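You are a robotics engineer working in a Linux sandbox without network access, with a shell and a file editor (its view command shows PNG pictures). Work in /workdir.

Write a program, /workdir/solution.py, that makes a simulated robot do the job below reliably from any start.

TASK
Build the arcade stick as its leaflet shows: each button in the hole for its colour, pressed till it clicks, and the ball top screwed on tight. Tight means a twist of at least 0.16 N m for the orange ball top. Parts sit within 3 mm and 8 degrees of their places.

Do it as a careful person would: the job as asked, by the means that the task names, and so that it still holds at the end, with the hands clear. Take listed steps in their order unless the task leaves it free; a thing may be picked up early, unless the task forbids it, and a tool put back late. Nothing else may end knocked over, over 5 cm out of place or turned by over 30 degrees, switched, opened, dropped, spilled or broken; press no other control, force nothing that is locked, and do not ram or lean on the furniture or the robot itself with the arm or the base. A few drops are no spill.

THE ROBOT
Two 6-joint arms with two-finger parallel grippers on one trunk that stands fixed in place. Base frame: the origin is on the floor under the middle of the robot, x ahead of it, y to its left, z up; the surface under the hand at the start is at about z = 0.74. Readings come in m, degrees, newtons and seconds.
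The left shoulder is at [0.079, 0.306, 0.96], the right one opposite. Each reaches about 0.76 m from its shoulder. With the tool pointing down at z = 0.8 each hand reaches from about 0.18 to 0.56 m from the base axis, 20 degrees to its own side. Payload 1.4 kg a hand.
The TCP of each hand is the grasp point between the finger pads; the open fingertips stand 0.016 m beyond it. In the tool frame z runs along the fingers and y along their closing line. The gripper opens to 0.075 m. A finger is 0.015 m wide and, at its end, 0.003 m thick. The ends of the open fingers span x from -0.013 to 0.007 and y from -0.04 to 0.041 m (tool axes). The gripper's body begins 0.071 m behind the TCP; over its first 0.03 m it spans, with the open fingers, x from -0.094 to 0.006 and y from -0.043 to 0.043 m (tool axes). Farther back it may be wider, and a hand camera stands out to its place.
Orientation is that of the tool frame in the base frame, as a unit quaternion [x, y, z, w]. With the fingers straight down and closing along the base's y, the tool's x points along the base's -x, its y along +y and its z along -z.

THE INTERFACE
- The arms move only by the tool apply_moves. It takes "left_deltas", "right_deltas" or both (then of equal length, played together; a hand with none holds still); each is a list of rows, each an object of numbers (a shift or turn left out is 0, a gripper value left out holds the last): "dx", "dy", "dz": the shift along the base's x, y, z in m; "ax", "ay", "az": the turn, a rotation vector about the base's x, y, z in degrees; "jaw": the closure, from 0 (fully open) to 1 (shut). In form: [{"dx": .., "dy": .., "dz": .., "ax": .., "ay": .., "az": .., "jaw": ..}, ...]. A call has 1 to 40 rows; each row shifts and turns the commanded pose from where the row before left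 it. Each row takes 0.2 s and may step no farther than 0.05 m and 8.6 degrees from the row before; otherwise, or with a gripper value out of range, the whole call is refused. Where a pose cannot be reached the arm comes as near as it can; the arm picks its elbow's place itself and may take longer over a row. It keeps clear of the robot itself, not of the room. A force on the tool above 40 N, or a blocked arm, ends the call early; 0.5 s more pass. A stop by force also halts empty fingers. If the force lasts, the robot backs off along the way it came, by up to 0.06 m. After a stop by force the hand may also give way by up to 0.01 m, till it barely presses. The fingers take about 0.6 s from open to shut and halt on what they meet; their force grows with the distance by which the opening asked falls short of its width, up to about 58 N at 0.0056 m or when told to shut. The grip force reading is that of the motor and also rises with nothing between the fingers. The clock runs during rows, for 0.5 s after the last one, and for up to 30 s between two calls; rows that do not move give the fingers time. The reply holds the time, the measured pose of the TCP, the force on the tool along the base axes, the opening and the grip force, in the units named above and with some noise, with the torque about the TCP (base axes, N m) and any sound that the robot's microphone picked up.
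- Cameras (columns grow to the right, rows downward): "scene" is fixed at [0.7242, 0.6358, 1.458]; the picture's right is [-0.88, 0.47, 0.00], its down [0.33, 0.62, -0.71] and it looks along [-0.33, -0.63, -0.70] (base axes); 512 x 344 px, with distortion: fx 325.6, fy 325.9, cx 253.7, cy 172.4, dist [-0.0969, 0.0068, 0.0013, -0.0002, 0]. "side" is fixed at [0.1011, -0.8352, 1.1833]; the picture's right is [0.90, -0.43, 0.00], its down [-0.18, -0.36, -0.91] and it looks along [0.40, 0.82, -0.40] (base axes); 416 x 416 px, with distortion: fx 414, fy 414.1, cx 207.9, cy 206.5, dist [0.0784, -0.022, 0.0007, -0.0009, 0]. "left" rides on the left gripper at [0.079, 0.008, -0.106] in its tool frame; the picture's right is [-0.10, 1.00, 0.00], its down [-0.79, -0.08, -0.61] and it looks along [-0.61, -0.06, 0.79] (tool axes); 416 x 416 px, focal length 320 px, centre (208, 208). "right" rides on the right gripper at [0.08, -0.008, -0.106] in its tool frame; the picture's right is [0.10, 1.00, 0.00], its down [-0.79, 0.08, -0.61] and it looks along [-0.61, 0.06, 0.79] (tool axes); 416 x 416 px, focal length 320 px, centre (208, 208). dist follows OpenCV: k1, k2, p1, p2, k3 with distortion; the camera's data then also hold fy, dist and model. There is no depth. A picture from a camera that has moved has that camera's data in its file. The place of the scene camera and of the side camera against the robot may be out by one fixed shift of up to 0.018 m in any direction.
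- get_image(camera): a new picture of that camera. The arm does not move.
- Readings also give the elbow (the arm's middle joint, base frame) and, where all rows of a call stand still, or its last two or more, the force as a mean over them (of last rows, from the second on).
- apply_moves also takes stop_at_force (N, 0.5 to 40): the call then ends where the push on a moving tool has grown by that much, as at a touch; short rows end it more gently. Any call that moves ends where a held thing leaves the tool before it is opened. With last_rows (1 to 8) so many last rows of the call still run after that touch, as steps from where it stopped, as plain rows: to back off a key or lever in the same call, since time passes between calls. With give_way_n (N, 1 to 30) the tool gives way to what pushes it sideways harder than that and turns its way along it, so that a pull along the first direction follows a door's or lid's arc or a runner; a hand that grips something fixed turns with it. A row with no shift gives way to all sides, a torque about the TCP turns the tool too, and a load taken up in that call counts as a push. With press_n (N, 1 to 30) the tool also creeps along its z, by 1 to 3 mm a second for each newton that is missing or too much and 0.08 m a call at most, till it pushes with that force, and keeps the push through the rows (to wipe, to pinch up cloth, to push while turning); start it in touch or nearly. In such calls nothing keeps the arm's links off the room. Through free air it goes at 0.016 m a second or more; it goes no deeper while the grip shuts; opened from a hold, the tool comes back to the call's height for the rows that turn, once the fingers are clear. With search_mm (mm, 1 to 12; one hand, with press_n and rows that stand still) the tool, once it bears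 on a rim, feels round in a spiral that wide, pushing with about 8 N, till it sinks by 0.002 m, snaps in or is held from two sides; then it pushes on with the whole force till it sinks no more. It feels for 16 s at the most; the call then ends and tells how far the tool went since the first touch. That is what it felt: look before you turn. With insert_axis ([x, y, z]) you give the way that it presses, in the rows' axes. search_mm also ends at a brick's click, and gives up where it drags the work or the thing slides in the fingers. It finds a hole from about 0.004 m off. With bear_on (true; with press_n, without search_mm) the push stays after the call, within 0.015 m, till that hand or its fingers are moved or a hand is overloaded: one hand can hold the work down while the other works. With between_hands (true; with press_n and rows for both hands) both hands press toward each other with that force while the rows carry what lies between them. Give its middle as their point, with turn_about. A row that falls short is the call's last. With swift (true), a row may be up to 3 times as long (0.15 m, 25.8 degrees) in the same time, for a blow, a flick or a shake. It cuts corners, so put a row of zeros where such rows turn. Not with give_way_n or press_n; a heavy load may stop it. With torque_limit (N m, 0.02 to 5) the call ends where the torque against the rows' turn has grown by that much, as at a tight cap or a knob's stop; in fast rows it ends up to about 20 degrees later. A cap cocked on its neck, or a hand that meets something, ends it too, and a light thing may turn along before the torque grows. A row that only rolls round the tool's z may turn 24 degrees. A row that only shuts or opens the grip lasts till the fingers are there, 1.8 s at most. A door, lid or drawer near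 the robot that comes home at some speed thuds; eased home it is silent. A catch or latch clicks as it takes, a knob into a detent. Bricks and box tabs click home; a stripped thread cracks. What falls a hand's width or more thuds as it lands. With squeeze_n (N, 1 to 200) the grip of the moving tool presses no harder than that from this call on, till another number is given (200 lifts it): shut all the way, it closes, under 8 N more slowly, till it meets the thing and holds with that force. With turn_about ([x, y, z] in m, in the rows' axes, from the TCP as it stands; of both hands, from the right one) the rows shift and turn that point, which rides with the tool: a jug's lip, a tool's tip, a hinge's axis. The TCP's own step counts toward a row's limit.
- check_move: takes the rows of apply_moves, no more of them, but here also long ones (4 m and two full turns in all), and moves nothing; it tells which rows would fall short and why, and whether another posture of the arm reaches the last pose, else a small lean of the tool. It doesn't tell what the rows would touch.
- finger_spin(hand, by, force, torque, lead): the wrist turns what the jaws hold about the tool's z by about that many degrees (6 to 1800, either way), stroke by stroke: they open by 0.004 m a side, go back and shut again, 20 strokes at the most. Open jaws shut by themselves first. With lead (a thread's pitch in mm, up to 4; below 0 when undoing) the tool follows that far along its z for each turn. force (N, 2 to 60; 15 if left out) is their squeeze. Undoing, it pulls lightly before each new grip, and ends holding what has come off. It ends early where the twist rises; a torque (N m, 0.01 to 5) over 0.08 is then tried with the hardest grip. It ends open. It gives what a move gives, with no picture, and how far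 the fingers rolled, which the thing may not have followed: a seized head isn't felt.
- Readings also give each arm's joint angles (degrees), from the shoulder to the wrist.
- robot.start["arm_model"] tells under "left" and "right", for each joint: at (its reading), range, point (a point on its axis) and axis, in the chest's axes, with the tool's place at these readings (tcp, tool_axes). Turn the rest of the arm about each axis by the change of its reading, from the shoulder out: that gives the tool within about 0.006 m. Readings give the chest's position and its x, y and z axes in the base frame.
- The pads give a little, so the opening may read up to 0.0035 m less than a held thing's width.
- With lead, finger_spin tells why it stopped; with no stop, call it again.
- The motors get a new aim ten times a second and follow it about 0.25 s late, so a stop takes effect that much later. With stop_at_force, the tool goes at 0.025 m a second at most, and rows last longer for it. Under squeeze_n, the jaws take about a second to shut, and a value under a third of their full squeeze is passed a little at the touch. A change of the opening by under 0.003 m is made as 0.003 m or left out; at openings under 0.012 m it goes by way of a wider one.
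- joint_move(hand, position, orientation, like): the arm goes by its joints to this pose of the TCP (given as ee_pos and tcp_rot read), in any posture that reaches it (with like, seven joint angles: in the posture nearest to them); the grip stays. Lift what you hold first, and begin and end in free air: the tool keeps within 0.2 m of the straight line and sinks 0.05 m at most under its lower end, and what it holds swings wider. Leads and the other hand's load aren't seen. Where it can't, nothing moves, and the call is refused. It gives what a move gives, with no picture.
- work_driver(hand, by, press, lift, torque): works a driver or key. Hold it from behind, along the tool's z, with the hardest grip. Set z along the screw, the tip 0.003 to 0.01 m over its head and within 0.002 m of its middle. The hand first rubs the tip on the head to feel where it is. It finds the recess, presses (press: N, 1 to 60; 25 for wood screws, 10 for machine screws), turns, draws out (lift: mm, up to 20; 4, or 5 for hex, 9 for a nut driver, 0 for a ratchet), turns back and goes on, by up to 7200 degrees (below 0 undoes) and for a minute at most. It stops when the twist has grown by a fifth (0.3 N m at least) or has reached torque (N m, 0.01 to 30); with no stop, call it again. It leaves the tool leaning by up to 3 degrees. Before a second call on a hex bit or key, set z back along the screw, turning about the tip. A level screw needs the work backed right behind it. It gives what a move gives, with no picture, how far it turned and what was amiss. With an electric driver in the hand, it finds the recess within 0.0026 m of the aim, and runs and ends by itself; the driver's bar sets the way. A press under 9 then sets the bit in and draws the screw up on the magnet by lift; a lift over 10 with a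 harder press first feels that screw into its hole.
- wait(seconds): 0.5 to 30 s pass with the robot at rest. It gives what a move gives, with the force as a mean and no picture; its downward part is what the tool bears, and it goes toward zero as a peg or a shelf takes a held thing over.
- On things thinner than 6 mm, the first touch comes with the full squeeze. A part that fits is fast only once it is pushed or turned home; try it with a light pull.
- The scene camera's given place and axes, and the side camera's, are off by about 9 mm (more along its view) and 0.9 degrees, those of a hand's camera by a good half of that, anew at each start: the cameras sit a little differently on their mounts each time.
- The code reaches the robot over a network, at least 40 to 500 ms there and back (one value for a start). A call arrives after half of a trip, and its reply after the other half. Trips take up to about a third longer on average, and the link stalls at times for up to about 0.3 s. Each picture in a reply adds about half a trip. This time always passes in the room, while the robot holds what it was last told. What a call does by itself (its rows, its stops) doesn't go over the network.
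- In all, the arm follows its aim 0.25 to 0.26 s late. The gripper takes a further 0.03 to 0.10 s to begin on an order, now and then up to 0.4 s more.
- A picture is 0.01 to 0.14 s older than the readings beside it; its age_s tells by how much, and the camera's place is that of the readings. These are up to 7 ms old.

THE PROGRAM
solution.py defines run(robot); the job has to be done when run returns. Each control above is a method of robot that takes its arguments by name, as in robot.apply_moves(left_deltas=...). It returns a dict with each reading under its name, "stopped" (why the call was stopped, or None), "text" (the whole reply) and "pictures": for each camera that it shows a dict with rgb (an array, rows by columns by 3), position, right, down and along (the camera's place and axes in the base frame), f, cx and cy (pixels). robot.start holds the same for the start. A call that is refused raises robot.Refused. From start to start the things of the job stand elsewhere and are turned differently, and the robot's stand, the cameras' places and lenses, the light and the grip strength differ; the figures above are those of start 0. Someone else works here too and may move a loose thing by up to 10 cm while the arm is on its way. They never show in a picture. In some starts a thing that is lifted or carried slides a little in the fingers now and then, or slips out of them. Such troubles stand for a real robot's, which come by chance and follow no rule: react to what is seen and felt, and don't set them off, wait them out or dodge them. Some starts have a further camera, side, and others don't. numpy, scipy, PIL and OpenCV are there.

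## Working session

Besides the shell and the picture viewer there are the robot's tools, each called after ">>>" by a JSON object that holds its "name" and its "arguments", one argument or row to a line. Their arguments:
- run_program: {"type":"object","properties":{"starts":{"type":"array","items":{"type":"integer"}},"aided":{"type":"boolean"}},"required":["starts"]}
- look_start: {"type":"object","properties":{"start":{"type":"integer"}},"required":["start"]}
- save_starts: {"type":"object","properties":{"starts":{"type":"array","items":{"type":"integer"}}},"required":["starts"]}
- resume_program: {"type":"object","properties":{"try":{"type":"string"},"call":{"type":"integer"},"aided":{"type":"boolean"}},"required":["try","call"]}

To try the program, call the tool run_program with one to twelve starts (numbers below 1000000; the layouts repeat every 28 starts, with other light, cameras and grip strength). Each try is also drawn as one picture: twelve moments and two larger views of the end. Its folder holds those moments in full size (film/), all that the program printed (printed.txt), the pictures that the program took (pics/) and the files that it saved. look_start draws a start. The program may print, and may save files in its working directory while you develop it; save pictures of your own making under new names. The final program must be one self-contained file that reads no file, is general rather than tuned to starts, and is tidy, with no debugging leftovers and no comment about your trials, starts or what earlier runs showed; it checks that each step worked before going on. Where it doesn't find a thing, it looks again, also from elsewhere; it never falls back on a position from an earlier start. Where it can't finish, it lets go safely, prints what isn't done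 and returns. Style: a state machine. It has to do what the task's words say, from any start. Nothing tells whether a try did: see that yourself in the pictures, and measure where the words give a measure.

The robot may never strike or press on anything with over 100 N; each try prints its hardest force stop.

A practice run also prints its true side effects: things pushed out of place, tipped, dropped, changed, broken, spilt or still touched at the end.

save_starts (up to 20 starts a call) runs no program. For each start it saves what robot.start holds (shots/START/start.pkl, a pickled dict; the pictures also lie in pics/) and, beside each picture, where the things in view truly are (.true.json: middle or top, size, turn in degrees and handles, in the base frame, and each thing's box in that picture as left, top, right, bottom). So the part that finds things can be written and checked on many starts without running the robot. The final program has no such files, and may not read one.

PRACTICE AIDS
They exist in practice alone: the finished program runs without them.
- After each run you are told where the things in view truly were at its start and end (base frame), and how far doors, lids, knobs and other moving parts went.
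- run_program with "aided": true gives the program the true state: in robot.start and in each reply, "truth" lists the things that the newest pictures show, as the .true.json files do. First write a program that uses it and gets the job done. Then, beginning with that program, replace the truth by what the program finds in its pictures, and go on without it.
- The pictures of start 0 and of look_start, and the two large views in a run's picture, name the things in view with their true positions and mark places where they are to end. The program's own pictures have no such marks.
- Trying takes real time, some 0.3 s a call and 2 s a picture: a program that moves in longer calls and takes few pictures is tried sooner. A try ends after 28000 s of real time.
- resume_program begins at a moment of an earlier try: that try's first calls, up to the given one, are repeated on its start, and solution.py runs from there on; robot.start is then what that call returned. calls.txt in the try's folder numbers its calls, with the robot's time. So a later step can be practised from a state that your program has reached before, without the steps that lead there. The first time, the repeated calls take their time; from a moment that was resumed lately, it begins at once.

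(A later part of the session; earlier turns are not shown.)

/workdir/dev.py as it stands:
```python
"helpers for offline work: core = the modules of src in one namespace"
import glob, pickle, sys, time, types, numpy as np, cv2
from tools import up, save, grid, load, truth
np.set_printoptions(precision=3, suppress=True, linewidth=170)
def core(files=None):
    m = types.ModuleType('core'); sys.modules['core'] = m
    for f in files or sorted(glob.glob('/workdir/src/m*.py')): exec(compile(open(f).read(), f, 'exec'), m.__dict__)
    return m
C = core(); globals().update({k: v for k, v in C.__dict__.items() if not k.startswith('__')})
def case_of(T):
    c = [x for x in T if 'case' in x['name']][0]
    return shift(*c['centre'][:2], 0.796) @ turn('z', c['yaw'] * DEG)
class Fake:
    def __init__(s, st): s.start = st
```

>>> {"name": "run_program", "arguments": {
  "starts": [0],
  "aided": true
}}

```text
start 0: the program ran to its end; ended at 431 s after 269 calls; force stops 0; side effects: stick ball is still touched; picture: runs/013_start0/film.png
truly, at the start (base frame, m): grey arcade stick case middle [0.509, -0.104, 0.789], turned -93.0 degrees; black shaft cover middle [0.661, 0.073, 0.755], turned -107.0 degrees; white dust washer middle [0.583, 0.175, 0.755], turned -90.0 degrees; wooden palm rest middle [0.439, 0.281, 0.748], turned -1.0 degrees; red arcade button middle [0.356, -0.301, 0.756], turned 46.0 degrees; yellow arcade button middle [0.593, 0.372, 0.756], turned -7.0 degrees; green arcade button middle [0.417, -0.379, 0.756], turned -136.0 degrees; blue arcade button middle [0.417, -0.476, 0.756], turned 83.0 degrees; green arcade button middle [0.295, 0.099, 0.756], turned -25.0 degrees; blue arcade button middle [0.604, -0.377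, 0.756], turned -157.0 degrees; red arcade button middle [0.512, -0.377, 0.756], turned -20.0 degrees; yellow arcade button middle [0.398, 0.125, 0.756], turned -175.0 degrees; small white arcade button middle [0.344, -0.201, 0.756], turned 179.0 degrees; small purple arcade button middle [0.748, 0.136, 0.756], turned -99.0 degrees; orange ball top middle [0.664, 0.144, 0.756], turned -2.0 degrees; black pickup middle [0.43, -0.54, 0.757], turned -90.0 degrees
truly, at the end (base frame, m): grey arcade stick case middle [0.502, -0.1, 0.789], turned -90.0 degrees; black shaft cover middle [0.537, -0.015, 0.811], turned -118.0 degrees; white dust washer middle [0.507, -0.063, 0.797], turned 25.0 degrees; wooden palm rest middle [0.439, 0.281, 0.748], turned -1.0 degrees; red arcade button middle [0.356, -0.301, 0.756], turned 46.0 degrees; yellow arcade button middle [0.593, 0.372, 0.756], turned -7.0 degrees; green arcade button middle [0.417, -0.379, 0.756], turned -136.0 degrees; blue arcade button middle [0.417, -0.476, 0.756], turned 83.0 degrees; green arcade button middle [0.295, 0.099, 0.756], turned -25.0 degrees; blue arcade button middle [0.604, -0.377, 0.756], turned -157.0 degrees; red arcade button middle [0.512, -0.377, 0.756], turned -20.0 degrees; yellow arcade button middle [0.398, 0.125, 0.756], turned -175.0 degrees; small white arcade button middle [0.344, -0.201, 0.756], turned 179.0 degrees; small purple arcade button middle [0.748, 0.136, 0.756], turned -99.0 degrees; orange ball top middle [0.527, -0.012, 0.873], turned -19.0 degrees; lever parts board middle [0.547, 0.194, 0.747], turned -90.0 degrees
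44. ] tilt 4 yaw -100.0
192 [0.9 1.8] A[ 3.5  5.9 46.4] B[ 2.3  5.2 36.8] 32 C[ 1.9 -0.  33.6] 31 True 0.20
     truth [  8.7 -13.   45. ] tilt 5 yaw -101.0
193 search t355 p [527.8 -13.8 846.1] F [-0.8, 0.1, 3.2] Tz -0.03 w 37.8 55.2 | the left tool went since the first touch: [-0.0007, 0.0003, 0.0001]
    then [ 2.4 -0.4 33.8] 29
     truth [  8.7 -13.   46. ] tilt 9 yaw -102.0
     truth [-13.3 -58.    1. ] tilt 180 yaw 22.0
plan 35.0 [-0.25  6.25  4.67] [-0.58 17.34 20.  ]
  pre [-2.4 -0.3 -0.2] 0.63
216 ball t378 p [658.9 144.8 800.6] F [0.3, -0.1, -1.1] Tz 0.0 w 32.2 57.8 | taken
  inhand [-3.9  0.2 -2. ] 0.75
223 [0. 0.] A[ 1.4 -1.7 57.3] C[ 0.3 -0.3 35.7] True 0.68
     truth [-0.3 -0.  53. ] tilt 0 yaw -20.0
223  t387 p [526.4  -8.  848.2] F [1.3, -0.7, -0.8] Tz 0.03 w 32.2 57.7 | taken
228 [0. 0.] A[-3.3  2.5 37. ] C[-6.   3.8 37.1] True 0.69
     truth [-11.3   5.   53. ] tilt 0 yaw -20.0
228  t391 p [515.9  -1.4 849.3] F [2.5, -1.9, -0.4] Tz -0.01 w 32.2 57.9 | taken
233 [0. 0.] A[-1.1  0.6 35.9] C[-1.   0.5 35.8] False 0.72
     truth [-11.3   5.   53. ] tilt 0 yaw -19.0
233  t395 p [516.8  -2.3 850.6] F [-0.1, 0.4, -4.1] Tz 0.01 w 32.2 57.7 | taken
238 [ 0.8 -0.6] A[-1.3  0.6 35.9] C[-5.   3.3 36.9] True 0.76
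     truth [-11.3   5.   53. ] tilt 0 yaw -19.0
238  t399 p [515.9  -1.7 848.9] F [0.2, -1.6, -1.2] Tz 0.02 w 32.2 57.3 | taken
243 [0.4 1.5] A[-2.4  1.6 36.5] C[-7.1  4.  37. ] True 0.75
     truth [-11.3   5.   53. ] tilt 0 yaw -19.0
243  t403 p [516.1  -1.7 849. ] F [-0.2, -1.3, -0.8] Tz -0.06 w 32.2 56.9 | taken
248 [-2.  -0.2] A[-3.8  2.8 37.1] C[-9.   4.7 37.3] True 0.76
     truth [-12.3   5.   53. ] tilt 0 yaw -19.0
248  t407 p [514.1  -2.2 849. ] F [0.6, 0.2, 0.2] Tz -0.04 w 32.2 57.5 | taken
253 [ 1.  -2.3] A[-5.5  4.  37.6] C[-8.9  4.4 37.2] True 0.76
     truth [-12.3   5.   53. ] tilt 0 yaw -19.0
253  t411 p [514.2  -1.8 849.3] F [0.5, -0.2, 0.1] Tz -0.05 w 32.2 57.7 | taken
258 [2.2 2. ] A[13.4 -9.  70.3] C[ 4.3 -0.4 40.4] False 0.65
     truth [-0.3  1.  56. ] tilt 10 yaw -18.0
258  t418 p [526.5  -5.3 851.2] F [0.1, 0.3, 0.8] Tz -0.01 w 32.2 57.7 | taken
263 [-3.1  1.7] A[ 6.4 -2.4 51.7] C[ 2.2 -3.5 38.3] False 0.64
     truth [-0.3 -1.  54. ] tilt 7 yaw -18.0
263  t423 p [525.4  -9.4 849.4] F [1.3, -0.7, 1.1] Tz 0.02 w 32.2 57.6 | taken
268 [-0.7 -3.9] A[ 7.  -3.7 54.1] C[ 3.7 -5.7 36.5] False 0.65
     truth [-0.3 -4.  52. ] tilt 7 yaw -18.0
268  t430 p [525.4 -12.1 847.3] F [0.0, -0.3, 0.5] Tz 0.02 w 32.2 57.8 | taken
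```

```bash
cd /workdir && head -70 runs/013_start0/printed.txt | cut -c1-220
```

```text
cal left [1.4 1.3 1.2 1.4 1.1 1.9 1.2 1.2 1.4] [-0.1  0.1 -0.1  1.6 -0.7 -4. ]
plan 40.0 [-0.36  6.86  5.9 ] [-0.58 22.55 13.87]
  pre [-0.5  0.3  0.7] 0.65
29 cover t67 p [654.4  75.  804.2] F [0.0, 0.5, 0.0] Tz 0.03 w 13.1 58.5 | taken
  inhand [-2.8  0.2 -2.5] 0.35
aim [-0.5 -0.9 58.9] 1.4934044943022737 258
     truth [ 1.7 -2.  76. ] tilt 3 yaw -120.0
aim [ 1.  -1.8 42.4] 2.2945050430614367
     truth [ 3.7 -3.  58. ] tilt 4 yaw -120.0
36 on t77 p [528.8  -9.6 858. ] F [-0.5, -0.6, -0.2] Tz -0.02 w 13.1 57.6 | stopped in row 3 (left hand): the force on the tool changed by as much as was asked
aim [ 1.7 -2.3 43.1] 2.982308519091096
     truth [ 4.7 -4.  59. ] tilt 4 yaw -120.0
38 search t98 p [534.5 -15.4 813.1] F [6.8, -4.4, 0.1] Tz -0.06 w 13.1 58.3 | the left tool went since the first touch: [0.0005, -0.0011, -0.0005]
     truth [ 11.7 -10.   17. ] tilt 14 yaw -120.0
     truth [ 16.7 -14.   15. ] tilt 0 yaw -120.0
plan 25.0 [-0.23 20.06 -6.85] [-0.58  4.56 20.  ]
  pre [4.5 0.3 5.2] 0.81
53 washer t112 p [551.3 209.4 777.6] F [2.3, 0.6, 0.1] Tz 0.01 w 38.2 58.2 | taken
  inhand [ 7.  -0.3  6.4] 0.17
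62 [0. 0.] A[-28.4  22.8  26.5] B[-20.6  14.8  40.7] 11 C[-26.4  20.2  31. ] 3 False 0.30
     truth [-17.3  15.   40. ] tilt 8 yaw -96.0
    then [-30.6  21.2  25.3] 9
     truth [-17.3  13.   36. ] tilt 8 yaw -97.0
72 [0. 0.] A[-0.2  3.  48. ] B[ 2.2  0.2 38.3] 7 C[-0.   0.4 32.1] 8 True 0.02
     truth [ 9.7 -7.  46. ] tilt 6 yaw -98.0
73 search t155 p [529.9 -10.  846.3] F [0.6, -0.2, 4.1] Tz 0.02 w 38.2 57.6 | the left tool went since the first touch: [-0.0001, -0.0003, 0.0002]
    then [ 1.6 -0.4 31.8] 10
     truth [10.7 -8.  46. ] tilt 10 yaw -98.0
82 [0. 0.] A[-3.2  3.  39.4] B[ 3.2 -0.2 41.6] 6 C[ 3.2  0.5 39.3] 3 True 0.11
     truth [11.7 -9.  52. ] tilt 5 yaw -97.0
    then [ 0.2  2.8 31.6] 5
     truth [ 8.7 -7.  44. ] tilt 5 yaw -97.0
92 [0. 0.] A[ 1.2  3.4 46.2] B[ 1.1  1.7 39.3] 6 C[-0.2  0.5 31.5] 7 True 0.08
     truth [  8.7 -10.   46. ] tilt 6 yaw -100.0
93 search t188 p [529.3 -12.  846.5] F [0.1, -0.4, 4.1] Tz 0.03 w 37.8 55.9 | the left tool went since the first touch: [-0.0007, 0.0003, 0.0001]
    then [ 1.4 -0.3 30.9] 5
     truth [  9.7 -11.   46. ] tilt 10 yaw -101.0
102 [0. 0.] A[-0.1  5.1 41.2] B[ 3.   2.2 40.5] 9 C[ 2.  -0.2 39. ] 12 True 0.11
     truth [ 10.7 -11.   52. ] tilt 5 yaw -100.0
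    then [-0.9  1.1 30.9] 12
     truth [  8.7 -10.   44. ] tilt 5 yaw -100.0
112 [0. 0.] A[ 0.9  3.4 45.5] B[ 2.3  2.5 39.3] 12 C[-0.6  0.9 33.9] 15 True 0.06
     truth [  8.7 -10.   48. ] tilt 6 yaw -100.0
113 search t221 p [528.3 -13.4 846.7] F [1.9, -1.2, 2.6] Tz -0.04 w 37.8 55.8 | the left tool went since the first touch: [0.0, -0.0001, 0.0002]
    then [ 1.3 -1.  32. ] 14
     truth [  9.7 -11.   46. ] tilt 10 yaw -100.0
122 [0. 0.] A[ 0.3  4.6 43.9] B[ 3.3  2.6 40. ] 17 C[-0.7  0.7 31.5] 9 True 0.09
     truth [  7.7 -11.   45. ] tilt 5 yaw -100.0
    then [ 0.9 -0.6 31.4] 9
     truth [  8.7 -13.   45. ] tilt 5 yaw -100.0
132 [0. 0.] A[ 1.2  4.4 46.7] B[ 2.7  3.5 40. ] 8 C[ 0.2 -0.7 31.3] 14 True 0.04
     truth [  8.7 -13.   45. ] tilt 6 yaw -100.0
133 search t255 p [526.4 -14.  846.6] F [1.3, -1.4, 3.3] Tz 0.04 w 37.8 55.7 | the left tool went since the first touch: [-0.0019, 0.001, -0.0001]
    then [ 0.6 -0.9 32.4] 16
     truth [  7.7 -12.   46. ] tilt 10 yaw -101.0
142 [-1.   1.7] A[ 0.9  5.1 45.8] B[ 1.4  5.1 34.1] 21 C[ 1.9  2.5 33.3] 30 True 0.22
     truth [  8.7 -10.   45. ] tilt 5 yaw -100.0
    then [-0.  -1.5 33.5] 32
     truth [  6.7 -14.   45. ] tilt 5 yaw -100.0
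152 [-2.  -0.1] A[ 2.6  3.6 49. ] B[-0.7  3.3 33.4] 33 C[-1.1  0.7 33.6] 29 True 0.22
     truth [  5.7 -11.   45. ] tilt 5 yaw -100.0
153 search t289 p [524.  -13.6 845.4] F [-1.0, 1.1, 2.6] Tz -0.01 w 37.8 55.9 | the left tool went since the first touch: [-0.0016, 0.001, -0.0002]
    then [-0.8  0.2 33.7] 26
     truth [  5.7 -11.   45. ] tilt 10 yaw -101.0
162 [-1.  -1.8] A[ 3.1  5.2 47.5] B[ 0.4  1.5 33.7] 32 C[-0.1  0.3 33.6] 31 True 0.35
     truth [  6.7 -12.   44. ] tilt 5 yaw -100.0
    then [ 1.1 -2.2 33.9] 31
     truth [  7.7 -14.   45. ] tilt 5 yaw -100.0
172 [ 1.1 -1.7] A[ 3.9  4.  49.3] B[ 3.3  1.4 39.9] 31 C[ 0.5 -1.5 33.8] 31 True 0.27
     truth [  7.7 -14.   45. ] tilt 6 yaw -100.0
```

```bash
cd /workdir && ls -la . src runs && wc -l src/*.py lab.py e5.py dev.py lg.py
```

```text
.:
total 190932
drwxr-xr-x  8 agent agent      4096 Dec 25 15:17 .
drwxr-xr-x 22 root  root       4096 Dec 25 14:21 ..
-rw-r--r--  1 agent agent  11083367 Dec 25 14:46 CAL.pkl
-rw-r--r--  1 agent agent  11084647 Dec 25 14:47 CAL2.pkl
-rw-r--r--  1 agent agent 147525052 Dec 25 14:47 W.pkl
-rw-r--r--  1 agent agent      4293 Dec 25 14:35 cal.py
-rw-r--r--  1 agent agent      1759 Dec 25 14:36 cal2.py
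-rw-r--r--  1 agent agent      1656 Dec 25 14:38 cal3.py
-rw-r--r--  1 agent agent      2202 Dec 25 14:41 cal4.py
-rw-r--r--  1 agent agent      2579 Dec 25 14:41 cal5.py
-rw-r--r--  1 agent agent      1500 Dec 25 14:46 cal6.py
-rw-r--r--  1 agent agent      2327 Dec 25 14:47 cal7.py
-rw-r--r--  1 agent agent      2238 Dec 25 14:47 cal8.py
-rw-r--r--  1 agent agent       724 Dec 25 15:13 dev.py
-rw-r--r--  1 agent agent      3074 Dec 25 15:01 e1.py
-rw-r--r--  1 agent agent      4781 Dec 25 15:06 e2.py
-rw-r--r--  1 agent agent      1896 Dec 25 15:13 e3.py
-rw-r--r--  1 agent agent      2056 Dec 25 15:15 e4.py
-rw-r--r--  1 agent agent      3553 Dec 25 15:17 e5.py
-rw-r--r--  1 agent agent   2353839 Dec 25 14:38 fits.pkl
-rw-r--r--  1 agent agent   2104565 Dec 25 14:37 fits2.pkl
-rw-r--r--  1 agent agent      1658 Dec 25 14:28 kin.py
-rw-r--r--  1 agent agent      7633 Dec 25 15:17 lab.py
-rw-r--r--  1 agent agent       117 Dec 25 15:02 lb.sh
-rw-r--r--  1 agent agent      1717 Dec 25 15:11 lg.py
-rw-r--r--  1 agent agent  21120128 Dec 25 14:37 mosaic.npy
drwxr-xr-x  2 agent agent      4096 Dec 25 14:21 pics
-rw-r--r--  1 agent agent       392 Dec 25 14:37 rings.npy
-rw-r--r--  1 agent agent       392 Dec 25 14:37 rings0.npy
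drwxr-xr-x 16 agent agent      4096 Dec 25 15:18 runs
drwxr-xr-x 42 agent agent      4096 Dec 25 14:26 shots
-rw-r--r--  1 agent agent     56579 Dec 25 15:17 solution.py
drwxr-xr-x  2 agent agent      4096 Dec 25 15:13 src
drwxr-xr-x  3 agent agent      4096 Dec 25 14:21 start0
-rw-r--r--  1 agent agent      1534 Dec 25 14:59 t1.py
-rw-r--r--  1 agent agent      1359 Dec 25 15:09 t2.py
-rw-r--r--  1 agent agent       722 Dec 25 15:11 t3.py
-rw-r--r--  1 agent agent      3406 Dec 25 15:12 t4.py
-rw-r--r--  1 agent agent      2389 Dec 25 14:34 tools.py
drwxr-xr-x  2 agent agent      4096 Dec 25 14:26 v
-rw-r--r--  1 agent agent       781 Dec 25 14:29 x1.py
-rw-r--r--  1 agent agent      1632 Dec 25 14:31 x2.py
-rw-r--r--  1 agent agent      1274 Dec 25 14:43 x3.py
-rw-r--r--  1 agent agent      1294 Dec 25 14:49 x4.py
-rw-r--r--  1 agent agent      1625 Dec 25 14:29 xlib.py

runs:
total 64
drwxr-xr-x 16 agent agent 4096 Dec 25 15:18 .
drwxr-xr-x  8 agent agent 4096 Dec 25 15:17 ..
drwxr-xr-x  3 agent agent 4096 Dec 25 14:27 003_start14
drwxr-xr-x  4 agent agent 4096 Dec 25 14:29 004_start0
drwxr-xr-x  4 agent agent 4096 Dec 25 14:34 005_start12
drwxr-xr-x  4 agent agent 4096 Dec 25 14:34 005_start18
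drwxr-xr-x  4 agent agent 4096 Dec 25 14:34 005_start2
drwxr-xr-x  4 agent agent 4096 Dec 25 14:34 005_start35
drwxr-xr-x  4 agent agent 4096 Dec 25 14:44 006_start0
drwxr-xr-x  4 agent agent 4096 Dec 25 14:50 007_start2
drwxr-xr-x  4 agent agent 4096 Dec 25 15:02 008_start0
drwxr-xr-x  4 agent agent 4096 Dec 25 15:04 009_start0
drwxr-xr-x  4 agent agent 4096 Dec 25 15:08 010_start0
drwxr-xr-x  4 agent agent 4096 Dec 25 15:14 011_start0
drwxr-xr-x  4 agent agent 4096 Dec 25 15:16 012_start0
drwxr-xr-x  4 agent agent 4096 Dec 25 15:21 013_start0

src:
total 64
drwxr-xr-x 2 agent agent  4096 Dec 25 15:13 .
drwxr-xr-x 8 agent agent  4096 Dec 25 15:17 ..
-rw-r--r-- 1 agent agent  4049 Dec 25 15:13 m0_head.py
-rw-r--r-- 1 agent agent 12369 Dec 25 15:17 m1_arm.py
-rw-r--r-- 1 agent agent 14929 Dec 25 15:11 m2_see.py
-rw-r--r-- 1 agent agent  8282 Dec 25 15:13 m2b_parts.py
-rw-r--r-- 1 agent agent  5764 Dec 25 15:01 m3_plan.py
  114 src/m0_head.py
  261 src/m1_arm.py
  323 src/m2_see.py
  163 src/m2b_parts.py
  131 src/m3_plan.py
   99 lab.py
   38 e5.py
   14 dev.py
   24 lg.py
 1167 total
```

```bash
cd /workdir && cat src/m0_head.py src/m1_arm.py
```

```text
"""Builds the arcade stick as its leaflet shows.

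The program is a state machine (see Builder). It finds the case, calibrates the arms against
the rings printed on it, surveys the table for the parts, and then fits them in the leaflet's
order. Every part is measured before it is taken, in the hand, and once more where it sits.
Lengths are in metres and angles in radians, unless a name or a factor says otherwise.
"""
import itertools
from dataclasses import dataclass, field

import cv2
import numpy as np
from scipy.spatial.transform import Rotation

MM = 1e-3
DEG = np.pi / 180
UP = np.array([0.0, 0.0, 1.0])
SIDES = ('left', 'right')

# The case, in its own frame: origin in the middle of its top, x toward the buttons and
# y toward the stripes.
TABLE = 0.74
CASE_HALF = np.array([150, 100]) * MM
CASE_HEIGHT = 56 * MM
STICK = np.array([-95, 15]) * MM
SMALL_HOLES = np.array([(-125, 77), (-60, 77)]) * MM
BIG_HOLES = np.array([(-5, 22), (36, 34), (77, 34), (118, 26),
                      (-5, -20), (36, -8), (77, -8), (118, -16)]) * MM
PEGS = np.array([(-80, -74), (80, -74)]) * MM
RINGS = ([(c, 15.55 * MM) for c in SMALL_HOLES] + [(c, 18.55 * MM) for c in BIG_HOLES]
         + [(STICK, 33.65 * MM)])
STRIPES = np.array([(-30, 141, 90.3, 5), (-20, 141, 81, 3.5)]) * MM   # x from, x to, y, width


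# ---------------------------------------------------------------------------------------------
# Rigid transforms, as (stacks of) 4 x 4 matrices

def rigid(rotation, position):
    rotation, position = np.asarray(rotation, float), np.asarray(position, float)
    pose = np.zeros(np.broadcast_shapes(rotation.shape[:-2], position.shape[:-1]) + (4, 4))
    pose[..., :3, :3], pose[..., :3, 3], pose[..., 3, 3] = rotation, position, 1
    return pose


def shift(x=0.0, y=0.0, z=0.0):
    return rigid(np.eye(3), np.stack(np.broadcast_arrays(x, y, z), -1))


def turn(axis, angle):
    """A turn about the axis 'x', 'y' or 'z'."""
    i, j = {'x': (1, 2), 'y': (2, 0), 'z': (0, 1)}[axis]
    pose = np.tile(np.eye(4), np.shape(angle) + (1, 1))
    pose[..., i, i] = pose[..., j, j] = np.cos(angle)
    pose[..., j, i], pose[..., i, j] = np.sin(angle), -np.sin(angle)
    return pose


def invert(pose):
    back = np.swapaxes(pose[..., :3, :3], -1, -2)
    return rigid(back, -(back @ pose[..., :3, 3:])[..., 0])


def carry(pose, points):
    """Points (n x 3) taken along by a pose, or by each of a stack of poses."""
    return points @ np.swapaxes(pose[..., :3, :3], -1, -2) + pose[..., None, :3, 3]


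def displaced(pose, step):
    """The pose, shifted by step[:3] and turned about its own origin by step[3:] (base axes)."""
    step = np.asarray(step, float)
    spin = Rotation.from_rotvec(step[..., 3:].reshape(-1, 3)).as_matrix()
    spin = spin.reshape(step.shape[:-1] + (3, 3))
    return rigid(spin @ pose[..., :3, :3], pose[..., :3, 3] + step[..., :3])


def step_between(start, end):
    """The step for which displaced(start, step) is end."""
    spin = end[..., :3, :3] @ np.swapaxes(start[..., :3, :3], -1, -2)
    angles = Rotation.from_matrix(spin.reshape(-1, 3, 3)).as_rotvec()
    return np.concatenate([end[..., :3, 3] - start[..., :3, 3],
                           angles.reshape(spin.shape[:-1])], -1)


def length(vectors):
    return np.linalg.norm(vectors, axis=-1)


def unit(vectors):
    return vectors / (length(vectors)[..., None] + 1e-12)


def wrap(angle):
    return (angle + np.pi) % (2 * np.pi) - np.pi


def cross_matrix(v):
    return np.array([[0, -v[2], v[1]], [v[2], 0, -v[0]], [-v[1], v[0], 0]])


def transfer(source, target):
    """Maps a step about the point source to the same motion as a step about the point target."""
    matrix = np.eye(6)
    matrix[:3, 3:] = -cross_matrix(np.asarray(target) - source)
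    return matrix


FINGERS_DOWN = turn('y', np.pi)


def tool_pose(position, heading, pitch):
    """The tool, with its fingers leaning by pitch from straight down toward the heading."""
    return rigid(np.eye(3), position) @ turn('z', heading) @ turn('y', -pitch) @ FINGERS_DOWN


# ---------------------------------------------------------------------------------------------
# The arms: kinematics, calibration and motion

class Chain:
    """The nominal kinematics of an arm. Points in the arm's plane are complex: reach + i height."""

    def __init__(self, start, side):
        model = start['arm_model'][side]
        joints = [0, 1, 3, 4, 5, 6]
        chest = rigid(np.transpose(start['chest axes']), start['chest position'])
        points = carry(chest, np.array(model['point'])[joints])
        sense = np.array([-np.sign(model['axis'][0][2]), 1, 1, 1, 1, 1])
        at = np.array(model['at'])[joints] * sense * DEG
        axis = chest[:3, :3] @ model['axis'][5]
        wrist = points[4] + axis * ((points[5] - points[4]) @ axis)
        self.limits = np.sort(np.array(model['range'])[joints].T * sense * DEG, axis=0)
        self.base = points[0] * [1, 1, 0]
        flat = carry(turn('z', at[0]), np.vstack([points[1:4], wrist]) - self.base) @ [1, 0, 1j]
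        self.shoulder = flat[0]
        self.links = np.diff(flat) * np.exp(1j * np.cumsum(at[1:4]))
        self.first_pose = chest @ rigid(np.transpose(model['tool_axes']), model['tcp'])
        self.hand = -carry(invert(self.first_pose), wrist[None])[0]

    def flat_joints(self, q):
        """The elbow, the forearm's end and the wrist's middle in the arm's plane."""
        return self.shoulder + np.cumsum(self.links * np.exp(-1j * np.cumsum(q[..., 1:4], -1)), -1)

    def joint_places(self, q):
        flat, heading = self.flat_joints(q), -q[..., :1]
        return self.base + np.stack([flat.real * np.cos(heading), flat.real * np.sin(heading),
                                     flat.imag], -1)

    def forward(self, q):
        return (rigid(np.eye(3), self.joint_places(q)[..., 2, :]) @ turn('z', -q[..., 0])
                @ turn('y', q[..., 1:4].sum(-1) - np.pi) @ turn('x', q[..., 4] - np.pi / 2)
                @ turn('z', q[..., 5]) @ FINGERS_DOWN @ shift(*self.hand))

    def inverse(self, pose):
        """The joint angles for a pose; out of reach, those of the stretched arm."""
        wrist = pose[..., :3, 3] - pose[..., :3, :3] @ self.hand - self.base
        q1 = -np.arctan2(wrist[..., 1], wrist[..., 0])
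        m = turn('z', q1) @ pose @ FINGERS_DOWN
        total = np.arctan2(m[..., 0, 2], m[..., 2, 2]) + np.pi
        q5 = np.pi / 2 - np.arcsin(np.clip(m[..., 1, 2], -1, 1))
        q6 = np.arctan2(m[..., 1, 0], m[..., 1, 1])
        upper, fore, last = self.links
        span = length(wrist[..., :2]) + 1j * wrist[..., 2] - last * np.exp(-1j * total)
        span = span - self.shoulder
        bend = (abs(span) ** 2 - abs(upper) ** 2 - abs(fore) ** 2) / (2 * abs(upper * fore))
        q3 = np.angle(fore / upper) + np.arccos(np.clip(bend, -1, 1))
        q2 = np.angle((upper + fore * np.exp(-1j * q3)) / span)
        return np.stack([q1, q2, q3, total - q2 - q3, q5, q6], -1)

    def slack(self, q):
        """How far the joints are from their limits, and the elbow from being nearly straight."""
        to_limits = np.minimum(q - self.limits[0], self.limits[1] - q).min(-1)
        bend = q[..., 2] - np.angle(self.links[1] / self.links[0])
        return np.minimum(to_limits, (bend - 14 * DEG) / 2)

    def gravity(self, q):
        """Rough torques (N m) of the arm's weight on its joints 2 to 5."""
        elbow, forearm, wrist = np.moveaxis(self.flat_joints(q).real, -1, 0)
        lean, roll = q[..., 1:4].sum(-1), q[..., 4]
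        hand = wrist + 0.069 * np.sin(lean) * np.sin(roll)
        joints = [self.shoulder.real, elbow, forearm]
        masses = [(1.0, (joints[0] + elbow) / 2), (0.9, (elbow + forearm) / 2),
                  (0.4, (forearm + wrist) / 2), (1.05, hand)]
        torques = [sum(m * (r - joints[k]) for m, r in masses[k:]) for k in range(3)]
        return 9.81 * np.stack(torques + [-1.05 * 0.069 * np.cos(lean) * np.cos(roll)], -1)


# What lies between an arm's readings and its true pose: a step of its base, offsets of its six
# joints, the give of joints 2 to 5 per N m, and a step of its camera on the tool.
BASE, OFFSETS, GIVE, MOUNT = slice(0, 6), slice(6, 12), slice(12, 16), slice(16, 22)
ERROR_MEAN = np.r_[0, 0, 0, 0, -0.9 * DEG, 0, np.zeros(6),
                   np.array([0.05, 0.02, 0.33, 0.65]) * DEG, np.zeros(6)]
ERROR_SPREAD = np.r_[[4 * MM] * 3, np.array([0.25, 0.4, 0.4]) * DEG,
                     np.array([0.4, 0.5, 0.4, 3.3, 1.8, 3.0, 0.02, 0.04, 0.12, 0.15]) * DEG,
                     [5 * MM] * 3, [0.5 * DEG] * 3]
UNMODELLED = np.r_[[0.4 * MM] * 3, [0.07 * DEG] * 3]
BACKLASH = 0.1 * DEG


class Arm:
    """One arm. Poses are true ones unless they are called readings."""

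    def __init__(self, link, side):
        self.link, self.side = link, side
        self.chain = Chain(link.state, side)
        self.given_mount = invert(self.chain.first_pose) @ camera_pose(link.state['pictures'][side])
        self.pivot = tool_pose(self.chain.base + [0.29, 0, 0.8], 0, 0)
        self.errors, self.error_spread = ERROR_MEAN.copy(), np.diag(ERROR_SPREAD)
        self.sightings, self.finger_fit = [], None
        self.calibrated = False
        self.command = self.reading

    # -- the error model

    def bent(self, q, errors):
        give = errors[..., GIVE] * self.chain.gravity(q)
        return q + errors[..., OFFSETS] + np.pad(give, [(0, 0)] * (give.ndim - 1) + [(1, 1)])

    def base_pose(self, errors):
        """The arm's base, which is set so that the tool is about right at the pivot."""
        there = self.chain.forward(self.bent(self.chain.inverse(self.pivot), errors))
        return (displaced(rigid(np.eye(3), self.pivot[:3, 3]), errors[..., BASE])
                @ rigid(np.eye(3), -there[..., :3, 3]))

    def true_pose(self, q, errors=None):
        errors = self.errors if errors is None else errors
        return self.base_pose(errors) @ self.chain.forward(self.bent(q, errors))

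    def joints_for(self, pose):
        """The joint readings at which the tool truly has the pose."""
        wanted = self.chain.inverse(invert(self.base_pose(self.errors)) @ pose)
        q = wanted - self.errors[OFFSETS]
        for _ in range(2):
            q = q + wanted - self.bent(q, self.errors)
        return q

    def slack(self, q):
        bend = self.bent(q, self.errors)[..., 2] - np.angle(self.chain.links[1] / self.chain.links[0])
        return np.minimum(self.chain.slack(q), (bend - 10 * DEG) / 2)

    def mount(self, errors=None):
        return displaced(self.given_mount, (self.errors if errors is None else errors)[..., MOUNT])

    def camera(self, q, errors=None):
        return self.true_pose(q, errors) @ self.mount(errors)

    def play(self, q):
        """Steps of the camera (as columns) that the error model cannot foresee."""
        camera, tool = self.camera(q)[:3, 3], self.true_pose(q)[:3, 3]
        return np.c_[transfer(tool, camera) * UNMODELLED,
                     transfer(self.chain.base, camera)[:, 5] * BACKLASH]

    def doubt(self, q):
        """Steps of the camera (as columns) that span all that is unknown about its pose."""
        trials = self.camera(q, self.errors + 0.1 * self.error_spread.T)
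        return np.c_[10 * step_between(self.camera(q), trials).T, self.play(q)]

    def calibrate(self, case, case_spread):
        """Fits the errors to the sightings of the case and of the fingers; returns the case's pose."""
        q = np.array([s.q for s in self.sightings])
        seen = case @ np.array([s.camera for s in self.sightings])
        weights = np.array([np.linalg.inv(np.linalg.cholesky(s.noise)) for s in self.sightings])
        spread = np.r_[ERROR_SPREAD, case_spread]
        mean = np.r_[ERROR_MEAN, np.zeros(6)]

        def misfits(x):
            x = x * spread + mean
            moved = displaced(case, x[:, None, 22:]) @ invert(case) @ seen
            steps = step_between(moved, self.camera(q, x[:, None, :22]))
            steps = (weights @ steps[..., None])[..., 0]
            if self.finger_fit is None:
                return steps
            mount, weight = self.finger_fit
            fingers = step_between(mount, self.mount(x[:, :22])) @ weight.T
            return np.concatenate([steps, fingers[:, None]], 1)

        x = np.zeros(len(mean))
        for tolerance in (1e4, 1e4, 100, 30, 30, 30):
            trials = misfits(x + 1e-3 * np.eye(len(x) + 1, len(x), -1))
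            trust = 1 / np.sqrt(1 + (trials[0] ** 2).sum(-1, keepdims=True) / tolerance)
            slope = ((trials[1:] - trials[0]) * trust / 1e-3).reshape(len(x), -1)
            information = slope @ slope.T + np.eye(len(x))
            x = x - np.linalg.solve(information, slope @ (trials[0] * trust).ravel() + x)
        self.errors = (x * spread + mean)[:22]
        self.error_spread = ERROR_SPREAD[:, None] * np.linalg.cholesky(
            np.linalg.inv(information)[:22, :22])
        self.misfits = length(trials[0])
        return displaced(case, x[22:] * case_spread)

    # -- readings

    def read(self, name):
        return self.link.state[f'{self.side}_{name}']

    @property
    def reading(self):
        return rigid(Rotation.from_quat(self.read('tcp_rot')).as_matrix(), self.read('ee_pos'))

    @property
    def q(self):
        return self.chain.inverse(self.reading)

    @property
    def pose(self):
        return self.true_pose(self.q)

    @property
    def opening(self):
        return self.read('gripper_width')

    # -- motion

    def rows(self, steps, opening=None, **options):
        """Plays steps of the commanded pose; returns why they were stopped, if they were."""
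        rows = [dict(zip(('dx', 'dy', 'dz', 'ax', 'ay', 'az'), (step / ROW_UNITS).tolist()))
                for step in np.array(steps)]
        if opening is not None:
            rows[0]['jaw'] = float(np.clip(1 - opening / FULL_OPENING, 0, 1))
        stopped = None
        for first in range(0, len(rows), 40):
            stopped = self.link.call('apply_moves', **{f'{self.side}_deltas': rows[first:first + 40]},
                                     **options)['stopped']
            if stopped:
                break
        for step in steps:
            self.command = displaced(self.command, step)
        if stopped or 'press_n' in options:
            self.command = self.reading
        return stopped

    def follow(self, path, start=None, stride=40 * MM, swing=7 * DEG, **options):
        """Goes through the joint readings of the path."""
        steps, last = [], self.command if start is None else start
        for pose in self.chain.forward(np.atleast_2d(path)):
            step = step_between(last, pose)
            count = int(max(length(step[:3]) / stride, length(step[3:]) / swing)) + 1
            steps += [step / count] * count
            last = pose
        return self.rows(steps, **options)

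    def go(self, pose, **options):
        """Commands a pose nearby; friction leaves the tool a little short of it."""
        return self.follow(self.joints_for(pose), **options)

    def descend(self, pose, **options):
        """Goes on down slowly, sideways first. The tool keeps its lag, so it ends at the pose."""
        step = step_between(self.reading, self.chain.forward(self.joints_for(pose)))
        count = max(int(abs(step[2]) / (2.5 * MM)), 1) + 1
        level = step * [1, 1, 0, 1, 1, 1]
        early = min(count, int(max(length(level[:3]) / (2 * MM), length(level[3:]) / DEG)) + 1)
        return self.rows([(step - level) / count + level * (k < early) / early for k in range(count)],
                         **options)

    def grip(self, opening, **options):
        """Works the fingers where the tool is, with no pull left in the joints."""
        lag = step_between(self.command, self.reading)
        count = int(max(length(lag[:3]) / (30 * MM), length(lag[3:]) / (7 * DEG))) + 1
        self.rows([lag / count] * count)
        return self.rows([np.zeros(6)], opening=opening, **options)


ROW_UNITS = np.array([1, 1, 1, DEG, DEG, DEG])
FULL_OPENING = 75 * MM


class Link:
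    """The robot, with its newest readings and what its microphone has picked up."""

    def __init__(self, robot):
        self.robot, self.state = robot, dict(robot.start)

    def call(self, name, **arguments):
        reply = getattr(self.robot, name)(**arguments)
        self.state.update(reply)
        return reply
```

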